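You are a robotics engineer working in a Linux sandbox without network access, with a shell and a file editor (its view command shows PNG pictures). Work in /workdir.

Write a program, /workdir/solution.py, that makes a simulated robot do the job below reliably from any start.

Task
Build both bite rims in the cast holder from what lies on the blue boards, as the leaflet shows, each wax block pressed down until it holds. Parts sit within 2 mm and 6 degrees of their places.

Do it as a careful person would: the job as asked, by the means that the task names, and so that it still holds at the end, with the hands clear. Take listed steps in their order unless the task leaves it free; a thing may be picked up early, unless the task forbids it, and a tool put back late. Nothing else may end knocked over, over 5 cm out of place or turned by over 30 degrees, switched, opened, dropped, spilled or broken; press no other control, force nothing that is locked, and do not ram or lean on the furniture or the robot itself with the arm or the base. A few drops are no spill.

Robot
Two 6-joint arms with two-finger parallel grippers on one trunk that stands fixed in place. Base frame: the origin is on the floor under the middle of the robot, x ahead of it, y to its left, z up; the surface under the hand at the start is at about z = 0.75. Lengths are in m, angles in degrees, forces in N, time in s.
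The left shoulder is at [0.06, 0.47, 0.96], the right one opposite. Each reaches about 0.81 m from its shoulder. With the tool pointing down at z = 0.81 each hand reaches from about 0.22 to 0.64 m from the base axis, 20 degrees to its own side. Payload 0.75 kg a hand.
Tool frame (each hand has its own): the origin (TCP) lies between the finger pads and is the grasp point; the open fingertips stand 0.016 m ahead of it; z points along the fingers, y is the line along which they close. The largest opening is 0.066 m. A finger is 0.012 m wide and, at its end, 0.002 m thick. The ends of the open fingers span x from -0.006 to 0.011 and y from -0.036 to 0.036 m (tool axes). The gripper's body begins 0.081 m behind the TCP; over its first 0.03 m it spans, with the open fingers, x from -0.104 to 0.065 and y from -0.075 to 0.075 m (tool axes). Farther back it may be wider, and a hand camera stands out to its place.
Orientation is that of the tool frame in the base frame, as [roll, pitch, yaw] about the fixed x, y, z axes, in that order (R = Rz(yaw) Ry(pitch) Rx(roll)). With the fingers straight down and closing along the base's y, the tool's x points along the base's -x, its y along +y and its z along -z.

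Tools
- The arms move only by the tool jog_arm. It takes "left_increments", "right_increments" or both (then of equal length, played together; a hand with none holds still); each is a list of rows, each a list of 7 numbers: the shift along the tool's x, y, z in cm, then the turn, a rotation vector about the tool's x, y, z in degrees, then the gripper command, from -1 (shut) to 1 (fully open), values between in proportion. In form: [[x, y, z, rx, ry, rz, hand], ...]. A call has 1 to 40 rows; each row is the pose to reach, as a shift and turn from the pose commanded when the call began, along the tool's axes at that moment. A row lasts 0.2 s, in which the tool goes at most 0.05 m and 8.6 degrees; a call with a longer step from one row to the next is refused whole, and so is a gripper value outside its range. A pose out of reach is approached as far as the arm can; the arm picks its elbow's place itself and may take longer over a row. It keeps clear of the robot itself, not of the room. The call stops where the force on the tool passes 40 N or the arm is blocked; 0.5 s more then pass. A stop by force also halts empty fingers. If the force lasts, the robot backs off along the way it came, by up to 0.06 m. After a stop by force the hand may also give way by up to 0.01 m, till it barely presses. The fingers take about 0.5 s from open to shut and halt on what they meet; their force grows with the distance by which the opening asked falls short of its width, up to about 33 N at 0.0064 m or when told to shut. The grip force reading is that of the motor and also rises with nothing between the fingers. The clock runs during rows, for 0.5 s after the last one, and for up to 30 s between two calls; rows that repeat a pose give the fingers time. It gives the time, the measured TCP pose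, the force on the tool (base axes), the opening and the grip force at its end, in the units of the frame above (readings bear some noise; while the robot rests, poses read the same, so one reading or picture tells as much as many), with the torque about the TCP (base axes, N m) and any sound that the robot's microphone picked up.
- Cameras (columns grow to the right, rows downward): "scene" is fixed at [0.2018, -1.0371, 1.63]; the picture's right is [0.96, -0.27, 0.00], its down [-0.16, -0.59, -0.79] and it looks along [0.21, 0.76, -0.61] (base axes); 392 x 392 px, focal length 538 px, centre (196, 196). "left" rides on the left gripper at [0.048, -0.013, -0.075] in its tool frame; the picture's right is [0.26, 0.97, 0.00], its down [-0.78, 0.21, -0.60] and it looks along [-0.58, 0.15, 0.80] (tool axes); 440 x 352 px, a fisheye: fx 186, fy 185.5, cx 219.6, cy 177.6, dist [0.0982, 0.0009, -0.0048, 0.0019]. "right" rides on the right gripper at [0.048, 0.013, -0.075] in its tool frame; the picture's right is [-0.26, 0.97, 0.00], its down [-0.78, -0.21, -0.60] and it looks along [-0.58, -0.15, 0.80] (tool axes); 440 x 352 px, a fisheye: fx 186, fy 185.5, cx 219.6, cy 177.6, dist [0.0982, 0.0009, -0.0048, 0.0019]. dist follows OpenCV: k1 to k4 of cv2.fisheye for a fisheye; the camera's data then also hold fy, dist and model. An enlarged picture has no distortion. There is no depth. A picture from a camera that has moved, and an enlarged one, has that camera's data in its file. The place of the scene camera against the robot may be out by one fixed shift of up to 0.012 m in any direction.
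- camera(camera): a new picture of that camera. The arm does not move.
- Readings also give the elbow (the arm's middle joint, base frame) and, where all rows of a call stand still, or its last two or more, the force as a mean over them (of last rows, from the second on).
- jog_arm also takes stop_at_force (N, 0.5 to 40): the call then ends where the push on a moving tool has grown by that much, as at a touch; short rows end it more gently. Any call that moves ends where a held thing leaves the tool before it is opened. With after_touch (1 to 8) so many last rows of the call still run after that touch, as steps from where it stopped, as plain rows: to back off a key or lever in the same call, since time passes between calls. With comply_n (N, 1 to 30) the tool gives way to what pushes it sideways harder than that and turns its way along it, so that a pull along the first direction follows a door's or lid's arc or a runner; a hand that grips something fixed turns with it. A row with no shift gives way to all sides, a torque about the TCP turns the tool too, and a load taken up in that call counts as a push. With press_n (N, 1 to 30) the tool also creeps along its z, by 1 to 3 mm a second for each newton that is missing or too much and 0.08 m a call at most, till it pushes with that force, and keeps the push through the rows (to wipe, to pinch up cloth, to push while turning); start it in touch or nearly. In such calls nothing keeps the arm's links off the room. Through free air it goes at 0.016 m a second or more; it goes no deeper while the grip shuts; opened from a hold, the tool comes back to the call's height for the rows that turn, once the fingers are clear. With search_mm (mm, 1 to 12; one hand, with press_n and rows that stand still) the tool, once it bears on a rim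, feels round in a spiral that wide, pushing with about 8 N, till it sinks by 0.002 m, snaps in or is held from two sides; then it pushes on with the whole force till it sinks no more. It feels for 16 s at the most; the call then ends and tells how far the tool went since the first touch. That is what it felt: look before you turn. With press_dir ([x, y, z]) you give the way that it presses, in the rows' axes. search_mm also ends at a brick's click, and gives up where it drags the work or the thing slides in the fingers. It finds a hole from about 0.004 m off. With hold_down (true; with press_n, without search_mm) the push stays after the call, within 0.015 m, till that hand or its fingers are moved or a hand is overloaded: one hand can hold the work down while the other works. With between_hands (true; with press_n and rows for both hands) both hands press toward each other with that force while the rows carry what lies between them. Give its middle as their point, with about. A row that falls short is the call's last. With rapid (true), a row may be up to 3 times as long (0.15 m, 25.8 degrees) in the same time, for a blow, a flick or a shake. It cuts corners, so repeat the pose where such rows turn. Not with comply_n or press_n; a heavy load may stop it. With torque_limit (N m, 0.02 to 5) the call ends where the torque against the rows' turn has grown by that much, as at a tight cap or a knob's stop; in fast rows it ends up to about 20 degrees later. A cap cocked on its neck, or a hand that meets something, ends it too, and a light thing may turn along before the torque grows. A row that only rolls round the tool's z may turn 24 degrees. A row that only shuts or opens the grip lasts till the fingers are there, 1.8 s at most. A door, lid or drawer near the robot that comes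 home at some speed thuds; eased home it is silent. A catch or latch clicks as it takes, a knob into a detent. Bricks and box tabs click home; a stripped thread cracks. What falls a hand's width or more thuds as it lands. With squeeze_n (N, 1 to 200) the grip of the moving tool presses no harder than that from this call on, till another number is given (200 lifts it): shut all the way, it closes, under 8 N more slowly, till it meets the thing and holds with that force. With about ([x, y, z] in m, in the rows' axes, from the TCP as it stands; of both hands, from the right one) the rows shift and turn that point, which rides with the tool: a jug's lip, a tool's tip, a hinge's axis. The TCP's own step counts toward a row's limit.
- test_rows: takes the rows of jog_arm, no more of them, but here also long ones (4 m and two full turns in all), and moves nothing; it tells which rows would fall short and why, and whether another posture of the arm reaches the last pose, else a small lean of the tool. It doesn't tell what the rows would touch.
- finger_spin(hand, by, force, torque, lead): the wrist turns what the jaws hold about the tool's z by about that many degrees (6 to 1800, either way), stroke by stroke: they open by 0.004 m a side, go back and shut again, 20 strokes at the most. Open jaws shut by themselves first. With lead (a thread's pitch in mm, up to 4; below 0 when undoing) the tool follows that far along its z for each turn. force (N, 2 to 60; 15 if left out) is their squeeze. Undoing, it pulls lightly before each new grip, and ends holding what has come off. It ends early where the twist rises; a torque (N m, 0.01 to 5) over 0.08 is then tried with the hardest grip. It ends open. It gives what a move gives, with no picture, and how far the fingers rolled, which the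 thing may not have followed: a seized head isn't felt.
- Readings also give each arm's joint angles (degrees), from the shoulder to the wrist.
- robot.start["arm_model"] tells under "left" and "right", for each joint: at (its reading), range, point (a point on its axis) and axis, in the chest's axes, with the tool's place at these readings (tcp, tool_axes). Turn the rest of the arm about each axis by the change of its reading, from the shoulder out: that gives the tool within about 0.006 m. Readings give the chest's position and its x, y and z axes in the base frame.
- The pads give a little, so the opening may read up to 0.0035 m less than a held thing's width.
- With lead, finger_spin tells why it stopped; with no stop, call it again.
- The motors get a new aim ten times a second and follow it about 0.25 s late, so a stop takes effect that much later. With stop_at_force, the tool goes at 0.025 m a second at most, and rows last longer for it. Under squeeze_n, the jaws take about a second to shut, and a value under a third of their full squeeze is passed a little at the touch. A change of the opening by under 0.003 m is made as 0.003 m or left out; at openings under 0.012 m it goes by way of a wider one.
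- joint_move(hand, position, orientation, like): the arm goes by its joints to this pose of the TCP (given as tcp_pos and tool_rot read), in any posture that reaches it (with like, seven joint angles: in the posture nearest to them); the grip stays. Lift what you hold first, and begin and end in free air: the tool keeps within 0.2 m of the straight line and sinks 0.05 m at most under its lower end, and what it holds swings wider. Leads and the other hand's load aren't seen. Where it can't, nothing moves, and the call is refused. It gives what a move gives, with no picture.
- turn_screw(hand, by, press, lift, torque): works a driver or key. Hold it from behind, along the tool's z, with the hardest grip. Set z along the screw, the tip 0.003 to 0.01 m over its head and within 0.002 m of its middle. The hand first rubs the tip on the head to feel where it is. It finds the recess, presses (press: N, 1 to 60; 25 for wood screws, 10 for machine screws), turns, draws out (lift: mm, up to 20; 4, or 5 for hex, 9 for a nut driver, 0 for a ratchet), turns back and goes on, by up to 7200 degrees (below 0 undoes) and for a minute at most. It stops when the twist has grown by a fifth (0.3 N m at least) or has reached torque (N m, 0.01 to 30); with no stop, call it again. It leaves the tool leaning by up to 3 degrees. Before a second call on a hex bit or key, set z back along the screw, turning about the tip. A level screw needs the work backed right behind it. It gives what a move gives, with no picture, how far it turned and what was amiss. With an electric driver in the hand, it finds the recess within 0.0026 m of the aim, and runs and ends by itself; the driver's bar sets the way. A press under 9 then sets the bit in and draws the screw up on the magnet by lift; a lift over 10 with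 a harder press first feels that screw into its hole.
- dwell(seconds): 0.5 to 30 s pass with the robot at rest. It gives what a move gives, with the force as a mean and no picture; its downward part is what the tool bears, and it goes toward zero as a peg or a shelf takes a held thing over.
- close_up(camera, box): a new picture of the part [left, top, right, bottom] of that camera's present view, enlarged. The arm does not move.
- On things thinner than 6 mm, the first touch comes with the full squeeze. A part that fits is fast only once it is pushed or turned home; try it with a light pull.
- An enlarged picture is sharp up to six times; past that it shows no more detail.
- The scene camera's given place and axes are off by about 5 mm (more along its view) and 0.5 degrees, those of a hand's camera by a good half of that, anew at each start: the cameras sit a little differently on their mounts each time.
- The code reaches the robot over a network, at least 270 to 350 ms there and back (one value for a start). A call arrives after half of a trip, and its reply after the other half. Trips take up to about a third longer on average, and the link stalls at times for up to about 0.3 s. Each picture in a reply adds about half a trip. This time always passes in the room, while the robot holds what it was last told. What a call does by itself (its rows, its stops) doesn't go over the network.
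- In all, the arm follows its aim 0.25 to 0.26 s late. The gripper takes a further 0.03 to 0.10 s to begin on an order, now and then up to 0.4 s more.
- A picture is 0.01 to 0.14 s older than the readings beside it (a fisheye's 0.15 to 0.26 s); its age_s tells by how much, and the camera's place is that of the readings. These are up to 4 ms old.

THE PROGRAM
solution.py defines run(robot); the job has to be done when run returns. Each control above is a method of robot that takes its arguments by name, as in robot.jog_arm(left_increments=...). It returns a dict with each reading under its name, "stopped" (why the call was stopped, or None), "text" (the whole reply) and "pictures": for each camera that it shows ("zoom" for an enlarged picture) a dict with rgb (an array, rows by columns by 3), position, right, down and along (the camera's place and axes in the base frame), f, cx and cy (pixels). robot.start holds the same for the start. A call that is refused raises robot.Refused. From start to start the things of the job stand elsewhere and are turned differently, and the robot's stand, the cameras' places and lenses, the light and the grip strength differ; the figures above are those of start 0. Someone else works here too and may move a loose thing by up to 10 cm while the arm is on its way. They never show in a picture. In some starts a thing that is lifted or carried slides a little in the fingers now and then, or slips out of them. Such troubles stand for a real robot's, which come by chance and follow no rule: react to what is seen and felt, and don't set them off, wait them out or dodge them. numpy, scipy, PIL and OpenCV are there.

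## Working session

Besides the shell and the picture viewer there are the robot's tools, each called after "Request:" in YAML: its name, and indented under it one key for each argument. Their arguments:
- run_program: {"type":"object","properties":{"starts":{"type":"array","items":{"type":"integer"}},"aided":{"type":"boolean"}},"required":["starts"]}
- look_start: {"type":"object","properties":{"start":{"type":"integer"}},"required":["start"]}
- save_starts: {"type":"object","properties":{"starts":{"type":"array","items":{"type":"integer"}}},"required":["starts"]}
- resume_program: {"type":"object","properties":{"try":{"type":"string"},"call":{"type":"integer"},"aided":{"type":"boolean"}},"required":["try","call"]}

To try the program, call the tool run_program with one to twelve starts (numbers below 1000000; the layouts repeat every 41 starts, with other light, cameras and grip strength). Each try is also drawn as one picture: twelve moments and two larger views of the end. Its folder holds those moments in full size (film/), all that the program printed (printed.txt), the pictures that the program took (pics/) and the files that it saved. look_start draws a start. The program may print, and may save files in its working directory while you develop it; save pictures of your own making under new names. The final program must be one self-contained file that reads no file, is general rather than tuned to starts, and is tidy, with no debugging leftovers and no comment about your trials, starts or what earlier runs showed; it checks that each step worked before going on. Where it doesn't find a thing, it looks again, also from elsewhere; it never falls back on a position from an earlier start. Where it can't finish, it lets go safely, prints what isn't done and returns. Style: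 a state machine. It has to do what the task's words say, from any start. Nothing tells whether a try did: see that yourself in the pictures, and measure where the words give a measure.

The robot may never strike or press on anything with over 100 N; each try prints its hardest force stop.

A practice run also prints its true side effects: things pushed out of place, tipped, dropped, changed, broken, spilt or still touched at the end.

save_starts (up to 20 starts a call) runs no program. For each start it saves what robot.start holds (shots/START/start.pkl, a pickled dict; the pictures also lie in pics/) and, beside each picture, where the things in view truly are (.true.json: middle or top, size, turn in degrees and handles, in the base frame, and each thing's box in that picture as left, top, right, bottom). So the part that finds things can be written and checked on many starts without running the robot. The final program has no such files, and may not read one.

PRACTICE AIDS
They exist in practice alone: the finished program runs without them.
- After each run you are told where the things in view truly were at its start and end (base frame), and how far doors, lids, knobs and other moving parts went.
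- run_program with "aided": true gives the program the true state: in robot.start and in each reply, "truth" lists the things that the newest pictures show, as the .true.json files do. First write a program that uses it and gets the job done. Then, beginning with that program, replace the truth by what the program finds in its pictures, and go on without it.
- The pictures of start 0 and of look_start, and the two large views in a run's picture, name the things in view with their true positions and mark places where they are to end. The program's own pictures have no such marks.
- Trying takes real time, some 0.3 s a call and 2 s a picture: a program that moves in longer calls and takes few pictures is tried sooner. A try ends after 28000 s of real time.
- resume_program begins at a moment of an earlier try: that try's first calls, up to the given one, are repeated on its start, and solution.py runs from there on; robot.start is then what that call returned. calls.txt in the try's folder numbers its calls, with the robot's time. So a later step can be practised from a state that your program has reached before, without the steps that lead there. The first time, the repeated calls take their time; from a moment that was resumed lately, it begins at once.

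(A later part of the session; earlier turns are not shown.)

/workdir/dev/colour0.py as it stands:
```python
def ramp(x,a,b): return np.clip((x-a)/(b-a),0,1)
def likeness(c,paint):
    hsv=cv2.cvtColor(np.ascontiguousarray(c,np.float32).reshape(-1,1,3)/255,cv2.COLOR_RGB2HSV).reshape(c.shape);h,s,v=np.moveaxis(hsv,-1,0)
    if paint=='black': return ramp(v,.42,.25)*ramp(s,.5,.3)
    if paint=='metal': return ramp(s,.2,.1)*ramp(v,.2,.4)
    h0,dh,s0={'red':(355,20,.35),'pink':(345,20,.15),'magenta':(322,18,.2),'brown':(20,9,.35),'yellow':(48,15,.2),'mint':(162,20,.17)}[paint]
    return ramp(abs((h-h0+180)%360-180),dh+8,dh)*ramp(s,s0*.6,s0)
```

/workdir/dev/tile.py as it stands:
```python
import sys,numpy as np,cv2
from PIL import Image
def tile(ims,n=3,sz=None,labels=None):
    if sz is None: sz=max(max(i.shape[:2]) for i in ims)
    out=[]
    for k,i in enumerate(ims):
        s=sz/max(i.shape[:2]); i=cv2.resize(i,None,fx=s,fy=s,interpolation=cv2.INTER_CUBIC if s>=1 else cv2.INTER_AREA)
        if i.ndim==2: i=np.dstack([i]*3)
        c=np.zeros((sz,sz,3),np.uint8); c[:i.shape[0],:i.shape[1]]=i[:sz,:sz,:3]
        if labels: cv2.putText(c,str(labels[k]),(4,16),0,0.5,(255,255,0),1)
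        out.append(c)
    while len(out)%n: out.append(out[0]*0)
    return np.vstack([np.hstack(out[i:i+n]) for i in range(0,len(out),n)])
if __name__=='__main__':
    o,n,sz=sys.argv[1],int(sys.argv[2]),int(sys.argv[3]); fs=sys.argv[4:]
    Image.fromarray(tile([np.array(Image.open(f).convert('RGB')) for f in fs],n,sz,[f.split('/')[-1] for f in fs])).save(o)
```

```bash
cd /workdir; cat src/h_calibrate.py src/i_parts.py src/j_plan.py
```

```text
# ------------------------------------------------------------------ calibration

@dataclass
class Sighting:
    """Where an arm's camera saw the holder and the fingers, in its own frame."""
    arm: Arm
    q: np.ndarray
    picture: Picture
    holder: np.ndarray
    fingers: np.ndarray = None


def sight_holder(arm, shape, centre, known=()):
    """Searches a new picture for the holder, which has this shape by now. Returns a sighting or None."""
    wide, fingers = arm.picture(), arm.fingers()
    guesses = guess_holder(wide, fingers, centre)
    pictures = [wide, arm.close_up(apply(guesses[0], HOLDER.corners))]
    body = best_fit(pictures, shape, [*guesses, *known], fingers, within(8, 4))
    return Sighting(arm, arm.q, wide, body.T) if body.score > 0.45 and body.seen > 0.3 else None


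def calibrate(arms, sightings):
    """Sets the arms' errors so that all sightings agree. Returns the holder's pose and the misfit of each sighting."""
    def holder_at(x):
        return pose([x[0], x[1], TABLE], rot(2, x[2]))

    def misfits(x):
        for arm, errors in zip(arms, x[3:].reshape(2, -1)):
            arm.errors = errors * arm.ERROR_SPREAD
        return np.array([gap_between(holder_at(x), s.arm.camera(s.q) @ s.holder, HOLDER.middle)
                         for s in sightings]) / [0.3, 0.3, 0.4, 0.2, 0.2, 0.12]

    def residuals(x):
        rows = [misfits(x).ravel(), x[3:]]
        for arm in arms:
            own = [s for s in sightings if s.arm is arm]
            rows.append(np.mean([(arm.tool(s.q) - arm.shoulder @ forward(s.q))[:3, 3] for s in own], 0) / (3 * MM))
            rows += [twist(arm.lens() @ s.fingers) / spread(0.3, 0.3) for s in own if s.fingers is not None]
        return np.concatenate(rows)

    seen = sightings[0].arm.camera(sightings[0].q) @ sightings[0].holder
    start = np.r_[seen[:2, 3], yaw_of(seen), np.concatenate([arm.errors / arm.ERROR_SPREAD for arm in arms])]
    x = least_squares(residuals, start, x_scale="jac", loss="soft_l1", f_scale=2.5, ftol=1e-4).x
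    return holder_at(x), np.linalg.norm(misfits(x), axis=1)


def sight_fingers(sighting):
    body = Body(fingers_shape(66), inv(sighting.arm.lens()))
    fit([sighting.picture], [body], [Link(None, body, body.T, within(3, 0.25))], (4, 3, 2, 1, 0.5, 0.3))
    sighting.fingers = body.T if body.score > 0.5 else None


# ------------------------------------------------------------------ the parts and how to hold them

SLIGHT_LEANS, UPRIGHT_LEANS, ALL_LEANS = range(-24, 25, 12), range(-56, 57, 8), range(-176, 180, 8)
ROLLED, OVERTURNED = [rot(1, 90), rot(1, -90), rot(1, 180)], [rot(0, -75), rot(0, 180)]


@dataclass(eq=False)
class Grip:
    """The tool's pose in a part's frame, and the part's width between the fingers."""
    T: np.ndarray
    width: float
    cost: float


def grips_at(x, y, z, direction, width, cost=0.0, leans=UPRIGHT_LEANS):
    """Grips that close along a direction (degrees from x) at many leans, reaching down to z at x, y (mm)."""
    grips = []
    for turn, lean in itertools.product((90, 270), leans):
        R = rot(2, direction + turn) @ rot(1, lean) @ DOWN
        tip = np.array([x, y, z], float)
        if leans is not ALL_LEANS:
            corner = 4.85 * abs(R[2, 0])
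            tip += corner * UP + (4.5 - corner) * R[:, 2] / -R[2, 2] * [1, 1, 0]
        grips.append(Grip(pose(tip * MM - R @ TIP, R), width * MM, cost))
    return grips


def arch_grips(angles, z, width, cost):
    """Grips that pinch the arch at these angles along it."""
    stations = [(*on_arch(angle), cost + ((angle - 90) / 38) ** 2) for angle in angles]
    return [grip for point, out, extra in stations
            for grip in grips_at(*point, z, math.degrees(math.atan2(out[1], out[0])), width, extra)]


@dataclass(eq=False)
class Part:
    """A thing of the job. It belongs at `seat` on its base, and is lowered there by way of the heights `hovers`.

    `T` is its pose in the room, and `offset` that on its base once it is in place. In the fingers it tends to tilt by
    `wobble` degrees. Wax that is `askew` may be tilted by an unknown angle, and is laid flat before it is put on.
    A toppled part is righted with the `rolling_grips`."""
    name: str
    shape: Shape
    base: "Part" = None
    seat: np.ndarray = None
    grips: list = ()
    hovers: tuple = ()
    wax: bool = False
    rolling_grips: list = ()
    squeeze: float = FULL_SQUEEZE
    wobble: float = 0.8
    T: np.ndarray = None
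    offset: np.ndarray = None
    askew: bool = False
    fell: bool = False
    stagings: int = 0
    suspicion: int = 0
    mishaps: collections.Counter = field(default_factory=collections.Counter)

    def nominal(self):
        """Its place in the holder's frame."""
        return np.eye(4) if self.base is None else self.base.nominal() @ self.seat

    def corners(self):
        return apply(self.T, self.shape.corners)

    def middle(self):
        return apply(self.T, self.shape.middle)

    def twins(self, T):
        """The poses that look the same as this one."""
        return [T @ pose(rotation=rot(2, turn)) for turn in ((0, 180) if self.shape.straight else (0,))]


def leaflet(holder):
    """The parts in the order in which they are put on."""
    def at(x, y, z):
        return pose(np.array([x, y, z]) * MM)

    def cast(name, shape, x):
        grips = grips_at(0, 8, 6.5, 0, 58) + grips_at(0, 0.5, 6.5, 90, 57, 1.5)
        return Part(name, shape, holder, at(x, 0, POCKET_FLOOR), grips, (7,),
                    rolling_grips=grips_at(0, 8, 6.5, 0, 58, 1, ALL_LEANS))

    def baseplate(name, shape, base, pinches, hovers):
        grips = grips_at(0, 8, 3, 0, 55) + arch_grips(pinches, 3.3, 15.5, 3)
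        return Part(name, shape, base, at(0, 0, PLATE_LIFT), grips, hovers,
                    rolling_grips=grips_at(0, 6, 3.5, 0, 55.5, 1, ALL_LEANS), squeeze=12, wobble=2.5)

    def bars(paint, length, base, hovers):
        shape, grips = bar_shape(paint, length), grips_at(0, 0, 3.5, 0, 10) + grips_at(0, 0, 3.5, 90, length, 1.5)
        for y, z, cost in ((-7, 3.5, 3), (7, 3.5, 3), (0, 8.8, 7)):
            grips += grips_at(0, y, z, 0, 10, cost, SLIGHT_LEANS)
        grips += grips_at(0, 0, 8.8, 90, length, 8, SLIGHT_LEANS)
        return [Part(f"{which} {paint} block", shape, base, at(x, LEG_END - length / 2, PLATE_HEIGHT), grips, hovers,
                     wax=True, rolling_grips=grips_at(0, 0, 6, 90, length, 1.5, ALL_LEANS))
                for which, x in (("first", -LEG), ("second", LEG))]

    mint = cast("mint cast", cast_shape("mint", False), -POCKET)
    yellow = cast("yellow cast", cast_shape("yellow", True), POCKET)
    upper = baseplate("upper baseplate", baseplate_shape("magenta", True), mint, (30, 60, 90, 120, 150), (9,))
    lower = baseplate("lower baseplate", baseplate_shape("brown", False), yellow, (22, 158), (19, 8))
    curved = Part("curved block", curved_shape(), upper, at(0, 0, PLATE_HEIGHT),
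                  arch_grips((30, 50, 70, 90, 110, 130, 150), 3.5, 10.5, 0), (3,),
                  wax=True, rolling_grips=grips_at(0, -6, 6, 0, 48.3, 3, ALL_LEANS), wobble=2.5)
    return [mint, upper, curved, *bars("red", 24, upper, (15, 3)), yellow, lower, *bars("pink", 29.2, lower, (3,))]


# ------------------------------------------------------------------ what is where

CONVINCING = {"mint": 0.3, "yellow": 0.3, "magenta": 0.3, "brown": 0.3, "red": 0.4, "pink": 0.28}


def around(point, half):
    return point + half * np.array([(1, 1, 0), (1, -1, 0), (-1, 1, 0), (-1, -1, 0)])


def levelled(T, height):
    return pose([T[0, 3], T[1, 3], height], rot(2, yaw_of(T)))


def widened(image, cells):
    return cv2.dilate(image, np.ones((2 * cells + 1,) * 2))


class Prior:
    """A pose that a part may have, within so many mm and degrees about a pivot (room axes).

    It has to fit better than others by its handicap."""

    def __init__(self, T, pivot, shift, turn, handicap=0.0, askew=False):
        A = adjoint(inv(T) @ pose(pivot))
        self.T, self.doubt, self.handicap, self.askew = T, A @ within(shift, turn) @ A.T, handicap, askew


class Floor:
    """A map of where the pictures showed bare bench or bare board."""

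    ORIGIN, CELL, SIZE = np.array([0.14, -0.7]), 2 * MM, (350, 700)

    def __init__(self):
        self.cells = self.ORIGIN + np.moveaxis(np.indices(self.SIZE), 0, -1) * self.CELL
        self.votes, self.weight = np.zeros((2, *self.SIZE)), np.full((2, *self.SIZE), 1e-9)
        self.accounted = np.zeros(self.SIZE, np.uint8)
        self.update()

    def add(self, picture, blinds):
        covered = widened(silhouette(picture, blinds), 4)
        for n, (height, paint) in enumerate(((0, "bench"), (BOARD, "blue"))):
            points = apply(inv(picture.T), np.dstack([self.cells, np.full(self.SIZE, TABLE + height)]))
            free = cv2.remap(covered, picture.project(points).astype(np.float32), None, cv2.INTER_NEAREST) == 0
            weight = picture.shows(points) * free * np.linalg.norm(points, axis=2) ** -6
            self.votes[n] += weight * likeness(picture.sample(points), paint)
            self.weight[n] += weight
        self.update()

    def account_for(self, thing):
        """Counts the ground that a known thing hides as bare."""
        self.accounted |= widened(self.footprints([thing]), 7)
        self.update()

    def update(self):
        bench, blue = (self.votes / self.weight > 0.4).astype(np.uint8)
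        blue, boards = cv2.morphologyEx(blue, cv2.MORPH_OPEN, np.ones((9, 9))), np.zeros_like(blue)
        for patch in cv2.findContours(blue, cv2.RETR_EXTERNAL, cv2.CHAIN_APPROX_SIMPLE)[0]:
            if cv2.contourArea(patch) * self.CELL ** 2 > 0.008:
                cv2.fillConvexPoly(boards, cv2.boxPoints(cv2.minAreaRect(patch)).round().astype(np.int32), 1)
        front = boards.any(1).argmax()
        bench, blue = (bench | self.accounted) & ~boards, (blue | self.accounted) & boards
        bulky = 1 - cv2.morphologyEx(bench | boards, cv2.MORPH_CLOSE, np.ones((33, 33)))
        bulky[:front + 60], bench[:front] = 0, 0
        self.heights = TABLE + BOARD * boards
        self.room, self.from_boards = self.depth(bench) + self.depth(blue), self.depth(1 - boards)
        self.from_clutter = self.depth(1 - bulky)

    def depth(self, mask):
        """How far each cell lies inside a mask."""
        return self.CELL * cv2.distanceTransform(mask, cv2.DIST_L2, 5)

    def at(self, points):
        cell = np.clip(np.round((points[..., :2] - self.ORIGIN) / self.CELL).astype(int), 0, np.array(self.SIZE) - 1)
        return cell[..., 0], cell[..., 1]

    def under(self, point):
        """The height at which a thing rests that has its weight over this point."""
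        return self.heights[self.at(around(point, 2 * MM))].max()

    def headroom(self, points):
        """How low a loaded hand may pass over these points."""
        return np.interp(self.from_clutter[self.at(points)], [0.07, 0.12], [CRUISE, CARRY])

    def footprints(self, things):
        mask = np.zeros(self.SIZE, np.uint8)
        for thing in things:
            cv2.fillConvexPoly(mask, cv2.convexHull(np.c_[self.at(thing.corners())[::-1]].astype(np.int32)), 1)
        return mask

    def skyline(self, things):
        """The heights of the bench with these things on it, and a margin around each."""
        tops = [self.footprints([thing]) * thing.corners()[:, 2].max() for thing in things]
        return widened(np.max([self.heights, *tops], axis=0), 6)

    def spots(self):
        """Bare places on and near the boards."""
        chosen = np.zeros(self.SIZE, bool)
        chosen[::5, ::5] = True
        chosen &= (self.room > 8 * MM) & (self.from_boards < 0.14) & (self.from_clutter > 0.04)
        return np.c_[self.cells[chosen], self.heights[chosen]]


class Bench:
    """All that is known of where things are."""

    def __init__(self):
        self.holder = Part("cast holder", HOLDER)
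        self.parts = leaflet(self.holder)
        self.floor = Floor()
        self.letdowns = []

    def known(self):
        """The things whose poses are known. Wax that holds counts as a piece of its base."""
        return [thing for thing in (self.holder, *self.parts)
                if thing.T is not None and not (thing.wax and thing.offset is not None)]

    def built(self):
        return [part for part in self.parts if part.offset is not None]

    def riders(self, thing):
        return [part for part in self.built() if part.base is thing]

    def assembly(self):
        """The holder and all that is built on it, as one shape."""
        return Shape.joined((thing.shape, inv(self.holder.T) @ thing.T) for thing in self.known()
                            if thing is self.holder or thing.offset is not None)

    def outmost(self, point):
        """How far out the hand may go at a point without meeting what stands at the back of the bench."""
        return max(SURELY_FREE, point[0] + 0.06, 0 if self.holder.T is None else self.holder.T[0, 3] + 0.12)

    def move(self, thing, T):
        thing.T = T
        for part in self.riders(thing):
            self.move(part, T @ part.offset)

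    def fix(self, part):
        """Records a part as sitting on its base; wax, as one piece with it."""
        part.offset = levelled(inv(part.base.T) @ part.T, part.seat[2, 3])
        self.move(part, part.base.T @ part.offset)
        if part.wax:
            part.base.shape = Shape.joined([(part.base.shape, np.eye(4)), (part.shape, part.offset)])

    def unfix(self, part):
        """Records a part as loose again. Wax that holds stays on it."""
        part.offset = None
        for rider in self.riders(part):
            if not rider.wax:
                self.unfix(rider)

    def place_of(self, part):
        """Where a part belongs: midway between its place on its base and its place on the holder."""
        on_base = part.base.T @ part.seat
        half = twist(inv(on_base) @ self.holder.T @ part.nominal()) * [0.5, 0.5, 0, 0, 0, 0.5]
        return on_base @ untwist(half)

    def miss(self, part):
        """How far a part is from its place: across and up (mm), and turned (degrees)."""
        gap = min((gap_between(np.eye(4), inv(self.place_of(part)) @ T, part.shape.middle) for T in part.twins(part.T)),
                  key=lambda gap: abs(gap[3:]).sum())
        return np.linalg.norm(gap[:2]), gap[2], np.linalg.norm(gap[3:])

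    def in_place(self, part, slack=1.0):
        return (np.array(self.miss(part)) < slack * np.array([1.7, 2.2, 4.5])).all()

    def other_stances(self, part):
        """How else a part may lie: one stood on end may have fallen flat, and one that was dropped may be upside down.

        A straight block may be on its side instead of upright, or the reverse. Its top and bottom look alike;
        on its side it is taken to have rolled off a board."""
        def likelihood(T):
            return round(T[2, 2]) + self.floor.from_boards[self.floor.at(part.middle() + 0.015 * T[:3, 2])]

        shape, heel = part.shape, pose([0, part.shape.high[1], 0])
        if shape.straight:
            return [max((shape.rolled(part.T, roll) for roll in (90, -90)), key=likelihood)]
        if abs(part.T[2, 2]) < 0.5:
            return [levelled(part.T @ heel, self.floor.under(part.middle())) @ inv(heel)]
        return [shape.rolled(part.T, 180)] if part.fell and not part.wax else []

    def lying(self, part, any_stance=True):
        """Priors for a loose part about where it was: flat on the bench or board, or else tilted."""
        if part.base.T is not None and self.miss(part)[0] < 12 and not toppled(part.T):
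            return self.seated(part)
        on_edge, priors = np.ptp(self.floor.heights[self.floor.at(part.corners())]) > 0, []
        for n, T in enumerate([part.T] + (self.other_stances(part) if any_stance else [])):
            middle = apply(T, part.shape.middle)
            flat = part.shape.laid(T, self.floor.under(middle))
            priors += [Prior(flat, middle, [4, 4, 1.3], [0.4, 0.4, 6], 0.02 * n, on_edge),
                       Prior(T, middle, 4, [12, 12, 6], 0.02 * n + (0.06 if on_edge else 0.14), True)]
        return priors

    def seated(self, part):
        """Priors for a part that was let go on its base: down in its place, or else caught or perched on something."""
        flat, middle = part.base.T @ levelled(inv(part.base.T) @ part.T, part.seat[2, 3]), part.middle()
        return [Prior(flat, middle, [1.5, 1.5, 1], [0.4, 0.4, 3]),
                *(Prior(T, middle, 3, 6, 0.07) for T in (part.T, shifted(flat, 7 * MM * UP)))]

    def track(self, arm, picture, part, prior, widths, at_holder):
        """Fits a part from a prior, and if asked what it is to sit on. Returns the fitted bodies."""
        eye, holder, base = inv(picture.T), self.holder, part.base
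        bodies = {thing: Body(thing.shape, eye @ thing.T, fixed=True) for thing in self.known()
                  if np.linalg.norm(thing.middle() - part.middle()) < 0.15 or thing is holder or thing is base}
        bodies[part].T = eye @ prior.T
        links = [Link(None, bodies[part], bodies[part].T, prior.doubt)]
        if at_holder:
            links.append(Link(None, bodies[holder], bodies[holder].T, within([3, 3, 0.7], [0.2, 0.2, 2])))
            if base is not holder:
                links.append(Link(bodies[holder], bodies[base], inv(holder.T) @ base.T,
                                  within([0.7, 0.7, 0.15], [0.2, 0.2, 1.2])))
        for link in links:
            link.body.fixed = False
        fit([picture], [arm.fingers(), *bodies.values()], links, widths)
        return {thing: body for thing, body in bodies.items() if not body.fixed}

    def observe(self, arm, part, priors, widths, at_holder):
        """Takes a picture of a part and corrects its pose, and those of its base and the holder if asked."""
        holder, base, focus = self.holder, part.base, part.corners()
        self.move(holder, levelled(holder.T, TABLE))
        if at_holder:
            focus = np.r_[focus, around(apply(holder.T, [np.sign(part.nominal()[0, 3]) * POCKET * MM, 0, 0.015]), 0.03)]
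        picture = arm.close_up(focus)
        fits = {prior: self.track(arm, picture, part, prior, widths, at_holder) for prior in priors}
        most = max(bodies[part].seen for bodies in fits.values()) + MM
        prior = max(fits, key=lambda p: fits[p][part].merit - p.handicap - ramp(fits[p][part].seen / most, 0.5, 0))
        bodies = fits[prior]
        for thing, least in ((holder, 0.35), (base, 0.22)):
            if thing in bodies and bodies[thing].seen > 0.025 and bodies[thing].score < least:
                raise Upset(f"the {thing.name} is not where it was expected")
        if bodies[part].score < 0.38:
            raise Lost(f"the {part.name} is not where it was expected")
        if at_holder:
            self.move(holder, picture.T @ bodies[holder].T)
            if base is not holder:
                base.T = picture.T @ bodies[base].T
                self.fix(base)
        self.move(part, picture.T @ bodies[part].T)
        part.askew = part.wax and prior.askew

    def scan(self, arm, centre, shapes, heights=(TABLE,)):
        """Searches the bench about a point for loose parts of these shapes. Returns (rating, shape, pose) of each."""
        overview, finds = arm.close_up(around(centre, 0.12)), []
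        self.floor.add(overview, arm.fingers())
        for shape, height in itertools.product(shapes, heights):
            enough, middle = CONVINCING[shape.paint[0]], np.r_[centre[:2], height + shape.middle[2] + 3 * MM]
            for rating, T in sight_part(shape, arm, overview, middle, 0.13):
                spot = apply(T, shape.middle)
                if rating > 0.6 * enough and not self.taken(spot, shape):
                    finds += [(rating, shape, T) for rating, T in
                              sight_part(shape, arm, arm.close_up(around(spot, 0.035)), spot, 0.03) if rating > enough]
        return finds

    def taken(self, spot, shape):
        """Whether a known part of this paint already lies at a spot."""
        return any(part.shape.paint[0] == shape.paint[0] and
                   part.shape.touches(apply(inv(part.T), [np.r_[spot[:2], part.corners()[:, 2].min()]]))[-1]
                   for part in self.parts if part.T is not None)

    def assign(self, finds, choosy=False):
        """Gives each missing part the best find of its shape.

        Finds count less far from the boards, and where an earlier one has not stood up to a closer look."""
        def merit(find):
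            rating, shape, T = find
            spot = apply(T, shape.middle)
            return (rating - 2 * max(self.floor.from_boards[self.floor.at(spot)] - 0.1, 0)
                    - sum(0.1 for letdown in self.letdowns if np.linalg.norm(letdown - spot) < 0.015))

        for part, find in itertools.product(self.parts, sorted(finds, key=merit, reverse=True)):
            _, shape, T = find
            if part.T is None and shape is part.shape and not self.taken(apply(T, shape.middle), shape):
                if not choosy or merit(find) > CONVINCING[shape.paint[0]]:
                    self.move(part, T)
                    self.floor.account_for(part)


# ------------------------------------------------------------------ planning

@functools.lru_cache(maxsize=None)
def finger_points(opening):
    points = fingers_shape(opening).points
    return points[(points[:, 2] > 0) | (np.arange(len(points)) % 5 == 0)]


class Route:
    """The costs of all ways to bring a part to its place: with one hold, or setting it down to take another."""

    STAGING_COST, SEAT_WEIGHT = 7, 1.5

    def __init__(self, arms, bench, part):
        self.bench, self.part = bench, part
        self.others = [thing for thing in bench.known() if thing is not part]
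        self.skyline = bench.floor.skyline(self.others)
        self.cluttered = (bench.floor.from_clutter < 0.045) & (self.skyline < TABLE + MM)
        self.grounds = np.dstack([bench.floor.heights, widened(bench.floor.heights, 2)])
        self.outmost = bench.outmost(part.middle())
        self.must_stage = part.askew and part.stagings < 5
        grips, stances = part.grips, [np.eye(3)]
        if toppled(part.T):
            grips, stances = grips + part.rolling_grips, stances + (ROLLED if part.shape.straight else OVERTURNED)
        self.holds = list(itertools.product(arms, grips))
        self.stages, crowding = self.find_stages(stances)
        mishaps = 3 * np.array([part.mishaps[hold] for hold in self.holds])
        at_stage = np.array([self.stage_costs(hold) for hold in self.holds]).T
        from_hold = at_seat = self.seat_costs(self.holds).min(0)
        for _ in range(4):
            self.from_stage = (at_stage + from_hold + mishaps).min(1) + crowding + self.STAGING_COST + 2 * part.stagings
            by_stage = (at_stage + self.from_stage[:, None]).min(0, initial=np.inf)
            from_hold = np.minimum(at_seat, by_stage)
        self.from_hold = mishaps + (by_stage if self.must_stage else from_hold)

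    def find_stages(self, stances):
        """Poses in which the part can be set down, the best of each district, and their cost for lack of room."""
        floor, shape, stages, costs = self.bench.floor, self.part.shape, [], []
        spots, gaps = floor.spots(), floor.depth(1 - floor.footprints(self.others))
        districts = spots[:, :2] // (0.04 * math.sqrt(len(stances))) @ [1000, 1]
        for stance, yaw in itertools.product(stances, range(0, 360, 30)):
            T = shape.stood(rot(2, yaw) @ stance, np.zeros(3))
            cells = floor.at(spots[:, None] + apply(T, shape.points[::len(shape.points) // 80]))
            room, gap = floor.room[cells].min(1), gaps[cells].min(1)
            cost = 3 * ramp(gap, 0.03, 0.008) + 3 * ramp(room, 0.014, 0.005)
            cost = cost + np.linalg.norm(spots - self.part.middle(), axis=1)
            order = np.argsort(cost)
            order = order[((room > 5 * MM) & (gap > 6 * MM))[order]]
            best = order[np.unique(districts[order], return_index=True)[1]]
            stages += [shifted(T, spot) for spot in spots[best]]
            costs += list(cost[best])
        return np.reshape(stages, (-1, 4, 4)), np.array(costs)

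    def posture_cost(self, hold, poses):
        """The cost of a hold at one or many poses of the part: for strain, lean, and room for the hand's body."""
        arm, grip = hold
        tools = poses @ grip.T
        lean = np.degrees(np.arctan2(-tools[..., 2, 0], -tools[..., 2, 2]))
        body = apply_all(tools, BODY)
        cells = self.bench.floor.at(body)
        room, clearance = (body[..., 2] - self.skyline[cells]).min(-1), arm.clearance(tools, grip.width + 14 * MM)
        cost = (strain(arm.joints(tools)) + strain(arm.joints(tools + pose(0.04 * UP) - np.eye(4)))) / 2
        cost = cost + grip.cost + ((lean + 6) / 22) ** 2
        cost = cost + 20 * ramp(room, 0.018, 0) ** 2 + 60 * ramp(clearance, 0.014, -0.01) ** 2
        cost = cost + 8 * (self.cluttered[cells] & (body[..., 2] < CRUISE)).any(-1)
        cost = cost + 40 * ramp(body[..., 0].max(-1), self.outmost - 0.01, self.outmost + 0.02)
        possible = (arm.sign * tools[..., 1, 3] > -0.25) & (room > 0) & (clearance > -0.015) & (abs(lean) < 65)
        return np.where(possible, cost, np.inf)

    def stage_costs(self, hold):
        """The cost of a hold at each stage."""
        tips = apply_all(self.stages @ hold[1].T, fingertips(hold[1].width + 8 * MM))
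        cramped = (tips[..., 2] < self.skyline[self.bench.floor.at(tips)]).any(-1)
        return self.posture_cost(hold, self.stages) + 5 * cramped

    def finger_cost(self, grip, T, play):
        """The cost of how near the fingers, opened by `play`, come to the bench and to other things."""
        points = apply(T @ grip.T, finger_points(round(min(grip.width + play, WIDEST) / MM)))
        underside = apply(T, self.part.shape.corners)[:, 2].min()
        ground = min((TABLE, TABLE + BOARD), key=lambda level: abs(level - underside))
        above = (points[:, 2:] - self.grounds[self.bench.floor.at(points)]).min(0)
        return ramp(above + np.clip(ground - underside, -4 * MM, 4 * MM), 1.2 * MM, -2.5 * MM) @ [25, 10] + sum(
            other.shape.touches(apply(inv(other.T), points)) @ [25, 2, 0.5]
            for other in self.others if np.linalg.norm((other.T - T)[:3, 3]) < 0.17)

    def costs(self, holds, T, play):
        """The whole cost of each hold with the part at T."""
        costs = np.array([self.posture_cost(hold, T) for hold in holds])
        for n in np.flatnonzero(np.isfinite(costs)):
            costs[n] += self.finger_cost(holds[n][1], T, play)
        return costs

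    def seat_costs(self, holds):
        """The cost of seating the part with each hold, for each of the poses that its place allows."""
        goals = self.part.twins(self.bench.place_of(self.part))
        return self.SEAT_WEIGHT * np.array([self.costs(holds, T, 7 * MM) for T in goals])

    def best_hold(self, present, loyalty):
        """The arm and grip with which to pick the part up; the present ones are kept if they are nearly as good."""
        costs = self.costs(self.holds, self.part.T, 12 * MM) + self.from_hold
        costs -= [loyalty * (hold == present) for hold in self.holds]
        if not np.isfinite(costs.min()):
            raise Setback(f"no hand can bring the {self.part.name} to its place")
        return self.holds[costs.argmin()]

    def best_stage(self, hold, forced):
        """Where to set the held part down, or None if it is best seated as it is held."""
        costs = np.r_[np.inf if forced or self.must_stage else self.seat_costs([hold]).min(),
                      self.stage_costs(hold) + np.minimum(self.from_stage, 500)]
        if not np.isfinite(costs.min()):
            return self.part.shape.laid(self.part.T, self.bench.floor.under(self.part.middle()))
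        return [None, *self.stages][costs.argmin()]
```

```bash
cd /workdir; cat src/k_job.py
```

```text
# ------------------------------------------------------------------ the job

HOLDER_VIEWS = ((0.21, 0, 0), (0.19, -70, 15), (0.21, -140, -12), (0.2, 140, 15), (0.19, 70, -18))
SURVEY = ((0.59, 0.08), (0.43, 0.08), (0.27, 0.08), (0.27, 0.28), (0.43, 0.28), (0.59, 0.28),
          (0.59, 0.48), (0.43, 0.48), (0.27, 0.48))
PATIENCE = 10


class Job:
    """The state machine. Each state is a method that returns the next one, or raises a Setback."""

    def __init__(self, robot):
        self.robot = robot
        self.arms = [Arm(robot, side) for side in ("left", "right")]
        self.bench = Bench()
        self.arm, self.part, self.grip, self.held = self.arms[0], None, None, None
        self.stage, self.restage = None, False
        self.setbacks, self.trouble, self.upset = collections.Counter(), None, False

    def run(self):
        state = self.prepare
        while state:
            try:
                state = state()
            except (Setback, self.robot.Refused) as trouble:
                print(f"Setback in {state.__name__}: {trouble}")
                self.setbacks[self.part] += 1
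                self.trouble = trouble
                state = self.recover if self.setbacks[self.part] <= PATIENCE + 3 else None
        missing = [part.name for part in self.bench.parts if part.offset is None]
        print("Not done: " + ", ".join(missing) if missing else "Both bite rims are built.")

    # -- steps that several states share

    def weary(self):
        return self.setbacks[self.part] > PATIENCE

    def use(self, arm):
        if arm is not self.arm:
            self.arm.park()
        self.arm = arm

    def route(self):
        return Route(self.arms, self.bench, self.part)

    def hold(self):
        return self.arm, Grip(inv(self.held), self.grip.width, self.grip.cost)

    def carry_over(self, T, height):
        """Carries the held part to a height (mm) above a pose."""
        load = apply(self.held, self.part.shape.corners)
        self.arm.travel(shifted(T @ inv(self.held), height * MM * UP), load, self.bench.floor.headroom)

    def views(self, target, choices, outmost=None):
        """Brings the camera to each of these views of the target that the arm can take."""
        self.arm.opening = WIDEST
        for choice in choices:
            T = self.arm.view(target, outmost or self.bench.outmost(target), *choice)
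            if T is not None:
                self.arm.travel(T)
                yield

    def nearest_arm(self, point):
        return min(self.arms, key=lambda arm: np.linalg.norm(arm.shoulder[:3, 3] - point))

    def feel(self):
        """Brings the pose of the held part up to date."""
        if self.held is not None:
            self.bench.move(self.part, self.arm.tool() @ self.held)

    def look_at_lying(self, any_stance=True):
        self.bench.observe(self.arm, self.part, self.bench.lying(self.part, any_stance), ROUGH, False)

    def look_at_held(self, widths, at_holder=False, turns=(0,)):
        """Finds the part in the fingers, which may have turned or shifted it but seldom tilt it far."""
        self.feel()
        part, pinch = self.part, apply(self.arm.tool(), TIP - 4 * MM * UP)
        priors = [Prior(pose(pinch, rot(2, turn)) @ pose(-pinch) @ part.T, pinch, [1.5, 1.5, 0.9],
                        [part.wobble, part.wobble, 4], askew=part.askew) for turn in turns]
        priors.append(Prior(part.T, pinch, 3, 8, 0.12 if part.shape.straight else 0.05, askew=True))
        self.bench.observe(self.arm, part, priors, widths, at_holder)
        self.held = inv(self.arm.tool()) @ part.T

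    def bring(self, T, height, tolerance=None):
        """Moves the held part straight to a height (mm) above a pose."""
        goal = shifted(T @ inv(self.held), height * MM * UP)
        self.arm.slide(goal)
        if tolerance:
            self.arm.settle(goal, apply(self.held, self.part.shape.middle), tolerance)
        self.feel()

    def let_go(self):
        self.feel()
        self.held = None
        self.arm.grip(self.grip.width + 9 * MM)
        self.arm.slide(shifted(self.arm.tool(), 0.045 * UP))

    # -- states: getting to know the bench

    def prepare(self):
        for arm in self.arms:
            arm.sync()
            arm.park()
        return self.calibrate

    def calibrate(self):
        sightings, centre = [], np.array([0.47, 0.03, TABLE])
        for arm in self.arms:
            self.use(arm)
            for view in HOLDER_VIEWS:
                for _ in self.views(centre, [view]):
                    sighting = sight_holder(arm, HOLDER, centre)
                    if sighting:
                        sightings.append(sighting)
                        centre = np.r_[(sighting.picture.T @ sighting.holder)[:2, 3], TABLE]
            if sum(sighting.arm is arm for sighting in sightings) < 2:
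                raise Setback(f"the {arm.side} camera has not found the holder")
        calibrate(self.arms, sightings)
        for sighting in sightings:
            sight_fingers(sighting)
        holder, misfits = calibrate(self.arms, sightings)
        if misfits.max() > 12:
            raise Setback("the views of the holder disagree")
        self.bench.move(self.bench.holder, holder)
        return self.survey

    def survey(self):
        """Looks over the whole bench for the parts whose places are not known."""
        bench, finds = self.bench, []
        shapes = list(dict.fromkeys(part.shape for part in bench.parts if part.T is None))
        spin = (0, 60, -60)[self.setbacks[self.part] % 3]
        for arm in sorted(self.arms, key=lambda arm: arm is not self.arm):
            self.use(arm)
            for x, y in SURVEY:
                centre = np.array([x, arm.sign * y, TABLE])
                for _ in self.views(centre, [(0.26, spin)], bench.outmost(bench.holder.middle())):
                    finds += bench.scan(arm, centre, shapes)
        bench.assign(finds)
        return self.choose

    def search(self):
        """Looks for the present part around the place where it was last."""
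        bench, part = self.bench, self.part
        centre = np.r_[part.middle()[:2], TABLE]
        over_holder = np.linalg.norm(centre - bench.holder.T[:3, 3]) < 0.1
        bench.letdowns.append(part.middle())
        part.T = None
        self.use(self.nearest_arm(centre))
        for _ in self.views(centre, ((0.24, 0), (0.26, 90), (0.26, -90))):
            heights = (TABLE, TABLE + 0.027) if over_holder else (TABLE,)
            bench.assign(bench.scan(self.arm, centre, [part.shape], heights), choosy=True)
            if part.T is not None:
                return self.choose
        return self.survey

    def review(self):
        """Finds the holder anew and sees whether what was built in each pocket is still in its place."""
        bench, centre = self.bench, self.bench.holder.T[:3, 3]
        self.use(self.nearest_arm(centre))
        for _ in self.views(centre, HOLDER_VIEWS):
            sighting = sight_holder(self.arm, bench.assembly(), centre, [bench.holder.T])
            if sighting:
                bench.move(bench.holder, levelled(sighting.picture.T @ sighting.holder, TABLE))
                break
        else:
            raise Setback("the holder cannot be found")
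        for part in [part for part in bench.built() if not part.wax and all(top.wax for top in bench.riders(part))]:
            if not any(self.still_seated(part) for _ in self.views(part.middle(), HOLDER_VIEWS)):
                bench.unfix(part)
        self.upset = False
        return self.choose if len(bench.built()) < len(bench.parts) else self.finish

    def still_seated(self, part):
        try:
            self.bench.observe(self.arm, part, self.bench.seated(part), ROUGH, True)
        except Setback:
            return False
        return self.bench.in_place(part)

    # -- states: putting one part on

    def choose(self):
        self.arm.snapped, self.grip, self.restage = False, None, False
        if self.weary():
            return self.finish
        self.part = next((part for part in self.bench.parts if part.offset is None), None)
        if self.upset or self.part is None:
            return self.review
        if self.part.T is None:
            raise Setback(f"the {self.part.name} has not been found")
        if self.part.stagings > PATIENCE + self.setbacks[self.part] // 2:
            raise Setback(f"no good hold on the {self.part.name} is found")
        return self.approach

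    def approach(self):
        """Brings the open hand over the part, choosing the hold anew until the closer look agrees with it."""
        part = self.part
        for attempt in range(6):
            arm, self.grip = self.route().best_hold((self.arm, self.grip), 2 + attempt)
            above = shifted(part.T @ self.grip.T, 0.05 * UP)
            if attempt and arm is self.arm and steps_between(arm.tool(), above, 0.02, 15) == 1:
                return self.grasp
            self.use(arm)
            arm.opening = min(self.grip.width + 14 * MM, WIDEST)
            arm.travel(above)
            self.look_at_lying()
        raise Setback(f"the views of the {part.name} disagree")

    def grasp(self):
        arm, part, grip = self.arm, self.part, self.grip
        arm.opening = min(grip.width + 14 * MM, WIDEST)
        arm.slide(shifted(part.T @ grip.T, 0.018 * UP))
        self.look_at_lying(any_stance=False)
        goal = part.T @ grip.T
        arm.settle(shifted(goal, 0.018 * UP), tolerance=2)
        arm.slide(goal)
        if gap_between(goal, arm.tool(), TIP)[2] > 6 or arm.settle(goal, tolerance=1) > 3:
            raise Setback(f"the fingers do not get down around the {part.name}")
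        arm.grip(0, part.squeeze)
        if not -4 * MM < arm.width - grip.width < 3.5 * MM:
            raise Lost(f"the fingers have not closed on the {part.name}")
        if part.shape.straight and grip.width < arm.width < 12 * MM:
            part.T, = self.bench.other_stances(part)
        self.held = inv(arm.tool()) @ part.T
        arm.slide(shifted(arm.tool(), 0.03 * UP))
        self.look_at_held(ROUGH, turns=(0, 7, -7))
        return self.carry

    def carry(self):
        part, route = self.part, self.route()
        self.stage = route.best_stage(self.hold(), self.restage)
        if self.stage is not None:
            return self.set_down
        self.held = part.twins(self.held)[route.seat_costs([self.hold()]).argmin()]
        self.carry_over(self.bench.place_of(part), 40)
        return self.align

    def set_down(self):
        """Sets the part down on a free spot, to take it again from there."""
        part, stage = self.part, self.stage
        part.stagings += 1
        part.suspicion |= toppled(part.T)
        part.mishaps[self.arm, self.grip] += not part.askew
        self.carry_over(stage, 15)
        with contextlib.suppress(Lost):
            self.look_at_held(ROUGH)
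        self.bring(stage, 4, 2)
        self.bring(stage, -1)
        self.let_go()
        self.look_at_lying()
        return self.choose

    def align(self):
        """Brings the part over its place, lower and lower, judging it against its base in the same picture."""
        part, bench = self.part, self.bench
        self.look_at_held(ROUGH, at_holder=True)
        for height in part.hovers:
            last = height == part.hovers[-1]
            for attempt in range(5):
                self.bring(bench.place_of(part), height, 0.7 if last else 0.9)
                if self.arm.snapped:
                    return self.press
                self.look_at_held(FINE, at_holder=True)
                across, _, turned = bench.miss(part)
                if across < (0.6 if last else 1) + 0.15 * attempt and turned < 2 + 0.3 * attempt:
                    break
            else:
                raise Setback(f"the {part.name} cannot be brought over its place")
        return self.touch if part.wax else self.lower

    def lower(self):
        arm, part = self.arm, self.part
        self.bring(self.bench.place_of(part), 0)
        arm.press(apply(self.held, part.shape.middle), [4])
        self.feel()
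        if self.bench.miss(part)[1] > 2.5:
            raise Setback(f"the {part.name} does not go down")
        return self.release

    def touch(self):
        """Sets the block on its place and takes a last look. If it strays on the way down, aims off by as much."""
        part, bench, aside = self.part, self.bench, np.zeros(3)
        for attempt in range(5):
            self.bring(shifted(bench.place_of(part), aside), 0.5)
            self.look_at_held(FINE, at_holder=True)
            across, _, turned = bench.miss(part)
            if self.arm.snapped or across < 0.9 + 0.12 * attempt and turned < 3 + 0.2 * attempt:
                return self.press
            aside[:2] += 0.5 * (apply(bench.place_of(part), part.shape.middle) - part.middle())[:2]
            self.bring(bench.place_of(part), part.hovers[-1], 0.7)
        raise Setback(f"the {part.name} strays from its place")

    def press(self):
        """Presses the block until it snaps on. One that will not may be upside down."""
        arm, part = self.arm, self.part
        arm.press(apply(self.held, part.shape.middle), [6, 10, 14, 19, 24, 29])
        if arm.snapped:
            return self.release
        self.restage, part.suspicion = True, part.suspicion + 1
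        if part.suspicion > 1:
            self.held, part.suspicion = part.shape.rolled(self.held, 180), 0
        raise Setback(f"the {part.name} does not take hold")

    def release(self):
        """Lets go and sees how the part sits. If wax has left the place where it took hold, so has its base."""
        part, bench = self.part, self.bench
        self.let_go()
        on_base = inv(part.base.T) @ part.T
        bench.observe(self.arm, part, bench.seated(part), FINE, True)
        if not bench.in_place(part, 1.6 if part.wax else 1):
            if part.wax:
                part.T = part.base.T @ on_base
            raise Setback(f"the {part.name} is not in its place")
        bench.fix(part)
        return self.choose

    # -- states: setbacks and the end

    def recover(self):
        """Gets the hand clear, and takes the job up again from what there is to see."""
        arm, part = self.arm, self.part
        self.upset |= isinstance(self.trouble, Upset) or arm.snapped
        self.feel()
        if arm.snapped and part.offset is None:
            self.bench.fix(part)
        elif self.grip:
            part.mishaps[arm, self.grip] += not isinstance(self.trouble, Lost)
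        holding = self.held is not None and not arm.snapped and arm.width > self.grip.width - 5 * MM
        lost = isinstance(self.trouble, Lost) or self.held is not None
        if not holding:
            if self.held is not None:
                part.fell, part.suspicion = True, 1
            self.held = None
            if arm.opening == 0:
                arm.grip(self.grip.width + 9 * MM)
        arm.slide(shifted(arm.tool(), np.clip(CRUISE - apply(arm.tool(), TIP)[2], 0.01, 0.06) * UP))
        arm.sync()
        if holding:
            self.feel()
            self.restage |= self.upset or self.weary() or self.setbacks[part] % 2 == 0
            return self.carry
        if self.weary():
            return self.finish
        if self.bench.holder.T is None:
            return self.calibrate
        if part and part.offset is None and (lost or part.T is None):
            return self.survey if part.T is None else self.search
        return self.choose

    def finish(self):
        self.arm.park()


def run(robot):
    Job(robot).run()
```

```bash
cd /workdir; cat dev/hook.py dev/build.sh dev/ed.py; cat dev/vis.py; ls runs | tail -30
```

```text
# ---- development only
import pickle as _pk, time as _tm, traceback as _tb
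np.set_printoptions(precision=1,suppress=True,linewidth=200,sign=' ',floatmode='fixed')
LOG=[];TRUTH={'clock':0};NOTES=[];_T0=_tm.time();FITS=[];FINDS=[];MIS=[]
TRUENAME={'mint cast':'mint upper jaw cast','yellow cast':'yellow lower jaw cast','curved block':'curved wax block','cast holder':'twin cast holder'}
class Recorder:
    def __init__(s,robot):
        s._r=robot;s.start=robot.start;s.Refused=robot.Refused;LOG.append(dict(call='start',reply=robot.start));TRUTH['last']=robot.start.get('truth')
    def __getattr__(s,name):
        def f(**kw):
            if _tm.time()-_T0>3600: raise RuntimeError('dev time limit')
            e=dict(call=name,kw=kw,cpu=_tm.process_time(),real=_tm.time());LOG.append(e)
            try: r=getattr(s._r,name)(**kw)
            except s.Refused as x: e['refused']=str(x);raise
            e['reply']=r;TRUTH['last']=r.get('truth') or TRUTH.get('last');TRUTH['clock']=r.get('clock',TRUTH['clock'])
            for l in r.get('text','').splitlines():
                if any(k in l.lower() for k in('sound','click','thud','heard','stopped')): say('   !!',l)
            return r
        return f
_out=open('trace.txt','w')
def say(*a): print('%4d %4d'%(len(LOG)-1,TRUTH['clock']),*a,file=_out,flush=True)
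def truth_of(part):
    n=TRUENAME.get(part.name) or ('straight %s wax block'%part.name.split()[1] if part.shape.straight else part.name)
    c=[t for t in TRUTH.get('last') or [] if t['name']==n]
    return min(c,key=lambda t:np.linalg.norm(np.array(t['centre'])-apply(part.T,part.shape.middle))) if c else None
MID={}
def versus(part):
    if part.T is None: return ''
    mid=apply(part.T,MID.setdefault(part.name,part.shape.middle))
    t=truth_of(part)
    if not t: return 'at%s yaw%5.1f tilt %.1f'%(part.middle()*1e3,yaw_of(part.T),tilt_of(part.T))
    m=180 if part.shape.straight else 360
    return 'err%s yaw%5.1f tilt %.1f/%.1f'%((mid-t['centre'])*1e3,(yaw_of(part.T)-t['yaw']+m/2)%m-m/2,tilt_of(part.T),t['tilt'])
def _wrap(cls,name,after,fail=None):
    f=getattr(cls,name)
    def g(s,*a,**k):
        n=len(LOG)
        try: r=f(s,*a,**k)
        except Setback as x:
            if fail: fail(s,None,0,*a,**k)
            if not getattr(x,'said',0): say('  XX',name,x);x.said=1
            raise
        after(s,r,len(LOG)-n,*a,**k);return r
    g.__name__=name;setattr(cls,name,g)
def _miss(b,p): return min((gap_between(np.eye(4),inv(b.place_of(p))@T,p.shape.middle) for T in p.twins(p.T)),key=lambda g:abs(g[3:]).sum())
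_wrap(Bench,'track',lambda s,r,n,arm,pic,part,prior,*a:FITS.append((prior,r)))
def _obs(b,r,n,arm,part,priors,widths,at_holder):
    most=max(f[1][part].seen for f in FITS)+MM;best=max(FITS,key=lambda f:f[1][part].merit-f[0].handicap-ramp(f[1][part].seen/most,0.5,0))
    j=JOB[0]
    say('    obs',' '.join(('*' if f is best else '')+'%d'%(100*f[1][part].merit) for f in FITS),'s',[int(100*best[1][t].score) for t in dict.fromkeys((part,part.base,b.holder)) if t in best[1]],'A' if part.askew else '',versus(part),*(('miss',_miss(b,part),'H',versus(b.holder)[:20]) if at_holder else ()),*(('held',gap_between(np.eye(4),inv(arm.tool())@part.T@j.grip.T,TIP)) if j.held is not None and not at_holder else ()))
    A=(b.holder,*b.parts);NOTES.append(dict(n=len(LOG)-1,part=b.parts.index(part),T=[None if p.T is None else p.T.copy() for p in A],built=[p.offset is not None or p is b.holder for p in A],offsets=[p.offset for p in A],side=arm.side,errors=arm.errors.copy(),held=j.held,at_holder=at_holder,priors=[vars(p) for p in priors]))
    FITS.clear()
_wrap(Bench,'observe',_obs,_obs)
_wrap(Bench,'scan',lambda s,r,n,*a:FINDS.extend(r))
_wrap(Arm,'settle',lambda s,r,n,T,point=TIP,*a,**k:n and say('    settle',n,'calls',gap_between(T,s.tool(),point)))
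_wrap(Arm,'grip',lambda s,r,n,o,*a:say('    grip %.1f -> %.1f'%(o*1e3,s.width*1e3)))
_wrap(Arm,'press',lambda s,r,n,*a,**k:say('    press',n-1,[e['reply'].get(s.side+'_mean force') for e in LOG[-n:]][-2:][0]))
_wrap(Route,'best_hold',lambda s,r,n,present,l:r!=present and say('  hold',s.part.name,r[0].side,'w %.0f'%(r[1].width*1e3),'lean %.0f'%np.degrees(np.arcsin(-(s.part.T@r[1].T)[2,0])),'q',r[0].joints(s.part.T@r[1].T),'cost %.1f+%.1f'%(s.costs([r],s.part.T,12*MM)[0],s.from_hold[s.holds.index(r)])))
_wrap(Route,'best_stage',lambda s,r,n,*a,**k:r is not None and say('  stage',apply(r,s.part.shape.middle)*1e3,'%.0f %.0f'%(yaw_of(r),tilt_of(r))))
_cal=calibrate
def calibrate(*a):
    r=_cal(*a);MIS[:]=r[1];return r
_wrap(Job,'calibrate',lambda s,r,n:say('calibrated',np.array(MIS),versus(s.bench.holder)))
def _sv(s,r,n):
    for p in s.bench.parts: say('  found',p.name,versus(p),' '.join('%.2f@%d,%d'%(v,*apply(T,p.shape.middle)[:2]*1e3) for v,sh,T in FINDS if sh is p.shape))
    FINDS.clear();_pk.dump((s.bench.floor.votes/s.bench.floor.weight).astype('f2'),open('floor.pkl','wb'))
_wrap(Job,'survey',_sv)
for _n in('choose','approach','grasp','align','lower','touch','press','carry'): _wrap(Job,_n,lambda *a:0)
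for _n in('search','recover','set_down','release','review'): _wrap(Job,_n,lambda s,r,n,*a,_n=_n:say('done',_n,s.part and s.part.name,s.part.middle()*1e3 if s.part and s.part.T is not None else None))
JOB=[]
def run(robot):
    try: JOB.append(Job(Recorder(robot)));JOB[0].run()
    except Exception: _tb.print_exc()
    finally:
        for e in LOG:
            for p in e.get('reply',{}).get('pictures',{}).values(): p['rgb']=cv2.imencode('.png',np.asarray(p['rgb']))[1]
        _pk.dump(LOG,open('log.pkl','wb'));_pk.dump(NOTES,open('notes.pkl','wb'));print('calls',len(LOG),'cpu %.0f'%_tm.process_time())
#!/bin/sh
cd /workdir; cat src/*.py $@ > solution.py; python -m py_compile solution.py
def sub(f,*pairs):
    p='/workdir/src/'+f.replace('.py','')+'.py';s=open(p).read()
    for old,new in zip(pairs[::2],pairs[1::2]):
        assert s.count(old)==1,(f,s.count(old),old)
        s=s.replace(old,new)
    open(p,'w').write(s)
def between(f,start,end,new):
    p='/workdir/src/'+f.replace('.py','')+'.py';s=open(p).read();assert s.count(start)==1,(f,start);i=s.index(start);j=s.index(end,i) if end else len(s)
    open(p,'w').write(s[:i]+new+s[j:])
import sys,pickle,time,glob,os; sys.path.insert(0,'/workdir/dev')
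from PIL import Image
from tile import tile
for f in sorted(glob.glob('/workdir/src/*.py')): exec(compile(open(f).read(),f,'exec'))
if 'likeness' not in globals(): exec(open('/workdir/dev/colour0.py').read())
np.set_printoptions(precision=2,suppress=True,linewidth=200)
def u8(rgb,g=.8): return np.clip(255*(np.maximum(rgb,0)/255)**g,0,255).astype('u1')
def draw(pic,bodies,S=1,crop=None,text=None):
    im=cv2.resize(u8(pic.rgb),None,fx=S,fy=S,interpolation=cv2.INTER_CUBIC)
    tri=np.concatenate([apply(b.T,b.shape.triangles) for b in bodies]);U=[]
    for b in bodies:
        o=Outline(b,tri,[pic])
        if len(o.index)<4: continue
        o.scan([pic],1*MM);sure=o.misses(.3*MM)[1];uv=(pic.project(o.points)+.5)*S-.5
        if not b.fixed: U.append(uv)
        for p,s in zip(uv,sure): cv2.circle(im,tuple((p*16).astype(int)),int(10*S**.7),(0,255,0) if s>.5 else (255,255,0) if b.fixed else (255,0,255),-1,cv2.LINE_AA,4)
    if crop and U:
        U=np.concatenate(U);c=(U.min(0)+U.max(0))/2;h=max(np.ptp(U,axis=0).max()*.6,30);im=cv2.getRectSubPix(im,(int(2*h),int(2*h)),tuple(map(float,c)))
    return im
def show(ims,n=4,sz=440,labels=None,out='/workdir/view/a.png'): Image.fromarray(tile(ims,n,sz,labels)).save(out)
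def load(run):
    L=pickle.load(open(f'/workdir/runs/{run}/log.pkl','rb'))
    for e in L:
        for p in e.get('reply',{}).get('pictures',{}).values():
            if p['rgb'].ndim<3: p['rgb']=cv2.imdecode(p['rgb'],-1)
    return L
def true_pose(t,shape): 
    T=pose(t['centre'],rot(2,t['yaw']));return T@pose(-shape.middle)
class Rb:
    def __init__(s,L): s.start=L[0]['reply']
def replay(L):
    """yields (entry, arm) with the arm's readings up to date"""
    arms={s:Arm(Rb(L),s) for s in('left','right')}
    for e in L[1:]:
        if 'reply' not in e: continue
        if 'left_tcp_pos' in e['reply']:
            for a in arms.values(): a.read(e['reply'])
        yield e,arms
S11=[0,1,2,3,4,5,7,8,10,12,14,16]
SHAPES={'mint upper jaw cast':cast_shape('mint',False),'yellow lower jaw cast':cast_shape('yellow',True),'upper baseplate':baseplate_shape('magenta',True),'lower baseplate':baseplate_shape('brown',False),'curved wax block':curved_shape(),'straight red wax block':bar_shape('red',24),'straight pink wax block':bar_shape('pink',29.2)}
PAINT={k:v.paint[0] for k,v in SHAPES.items()}
def mask_of(pic,body,erode=0):
    m=np.zeros(pic.rgb.shape[:2],'u1');P=apply(body.T,body.shape.triangles)
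    if (unit(P)[...,2]<.3).any() and pic.dist is None: P=P[(unit(P)[...,2]>.3).all(1)]
    for t in pic.project(P): cv2.fillConvexPoly(m,np.round(np.clip(t,-2000,2000)*16).astype(np.int32),1,8,4)
    if erode>0: m=cv2.erode(m,np.ones((2*erode+1,)*2))
    if erode<0: m=cv2.dilate(m,np.ones((1-2*erode,)*2))
    return m>0
def notes(run): return pickle.load(open(f'/workdir/runs/{run}/notes.pkl','rb'))
def shot(L,n): return list(L[n]['reply']['pictures'].values())[0]
def scene(L,N,n,which=None):
    """pictures and bodies of the observation that ended at call n"""
    note=[x for x in N if x['n']==n][0];a=Arm(Rb(L),note['side']);a.errors=note['errors']
    k=n
    while L[k]['call'] in('camera','close_up'): k-=1
    a.read(L[k]['reply']);pics=[Picture(shot(L,i),a.gain,a.camera()) for i in range(k+1,n+1)]
    h=Part('cast holder',HOLDER);P=[h,*leaflet(h)]
    for p,T in zip(P,note['T']): p.T=T
    return a,pics,P,note
TRUENAME={'mint cast':'mint upper jaw cast','yellow cast':'yellow lower jaw cast','curved block':'curved wax block','cast holder':'twin cast holder'}
def redo(L,note):
    """bench, arm, picture, part and priors as they were at an observation"""
    n=note['n'];a=Arm(Rb(L),note['side']);a.errors=note['errors'];k=n
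    while L[k]['call'] in('camera','close_up'): k-=1
    a.read(L[k]['reply']);pic=Picture(shot(L,n),a.gain,a.camera());b=BENCH
    for p,T,o in zip((b.holder,*b.parts),note['T'],note['offsets']): p.T,p.offset=T,o
    b.move(b.holder,levelled(b.holder.T,TABLE));part=b.parts[note['part']];pr=[]
    for v in note['priors']: q=Prior.__new__(Prior);q.__dict__.update(v);pr.append(q)
    return b,a,pic,part,pr
BENCH=Bench()
def truth_at(L,n,part):
    nm=TRUENAME.get(part.name) or ('straight %s wax block'%part.name.split()[1] if part.shape.straight else part.name)
    for k in range(n,max(n-3,0),-1):
        c=[t for t in L[k].get('reply',{}).get('truth') or [] if t['name']==nm]
        if c: return min(c,key=lambda t:np.linalg.norm(np.array(t['centre'])-part.middle()))
016_start1
016_start2
016_start3
016_start4
017_start0
017_start10
017_start14
017_start2
017_start4
017_start7
018_start1
018_start10
018_start14
018_start19
018_start4
018_start6
018_start7
018_start9
019_start41
019_start44
019_start46
019_start47
019_start49
019_start52
019_start53
019_start54
019_start55
019_start56
019_start58
019_start59
```

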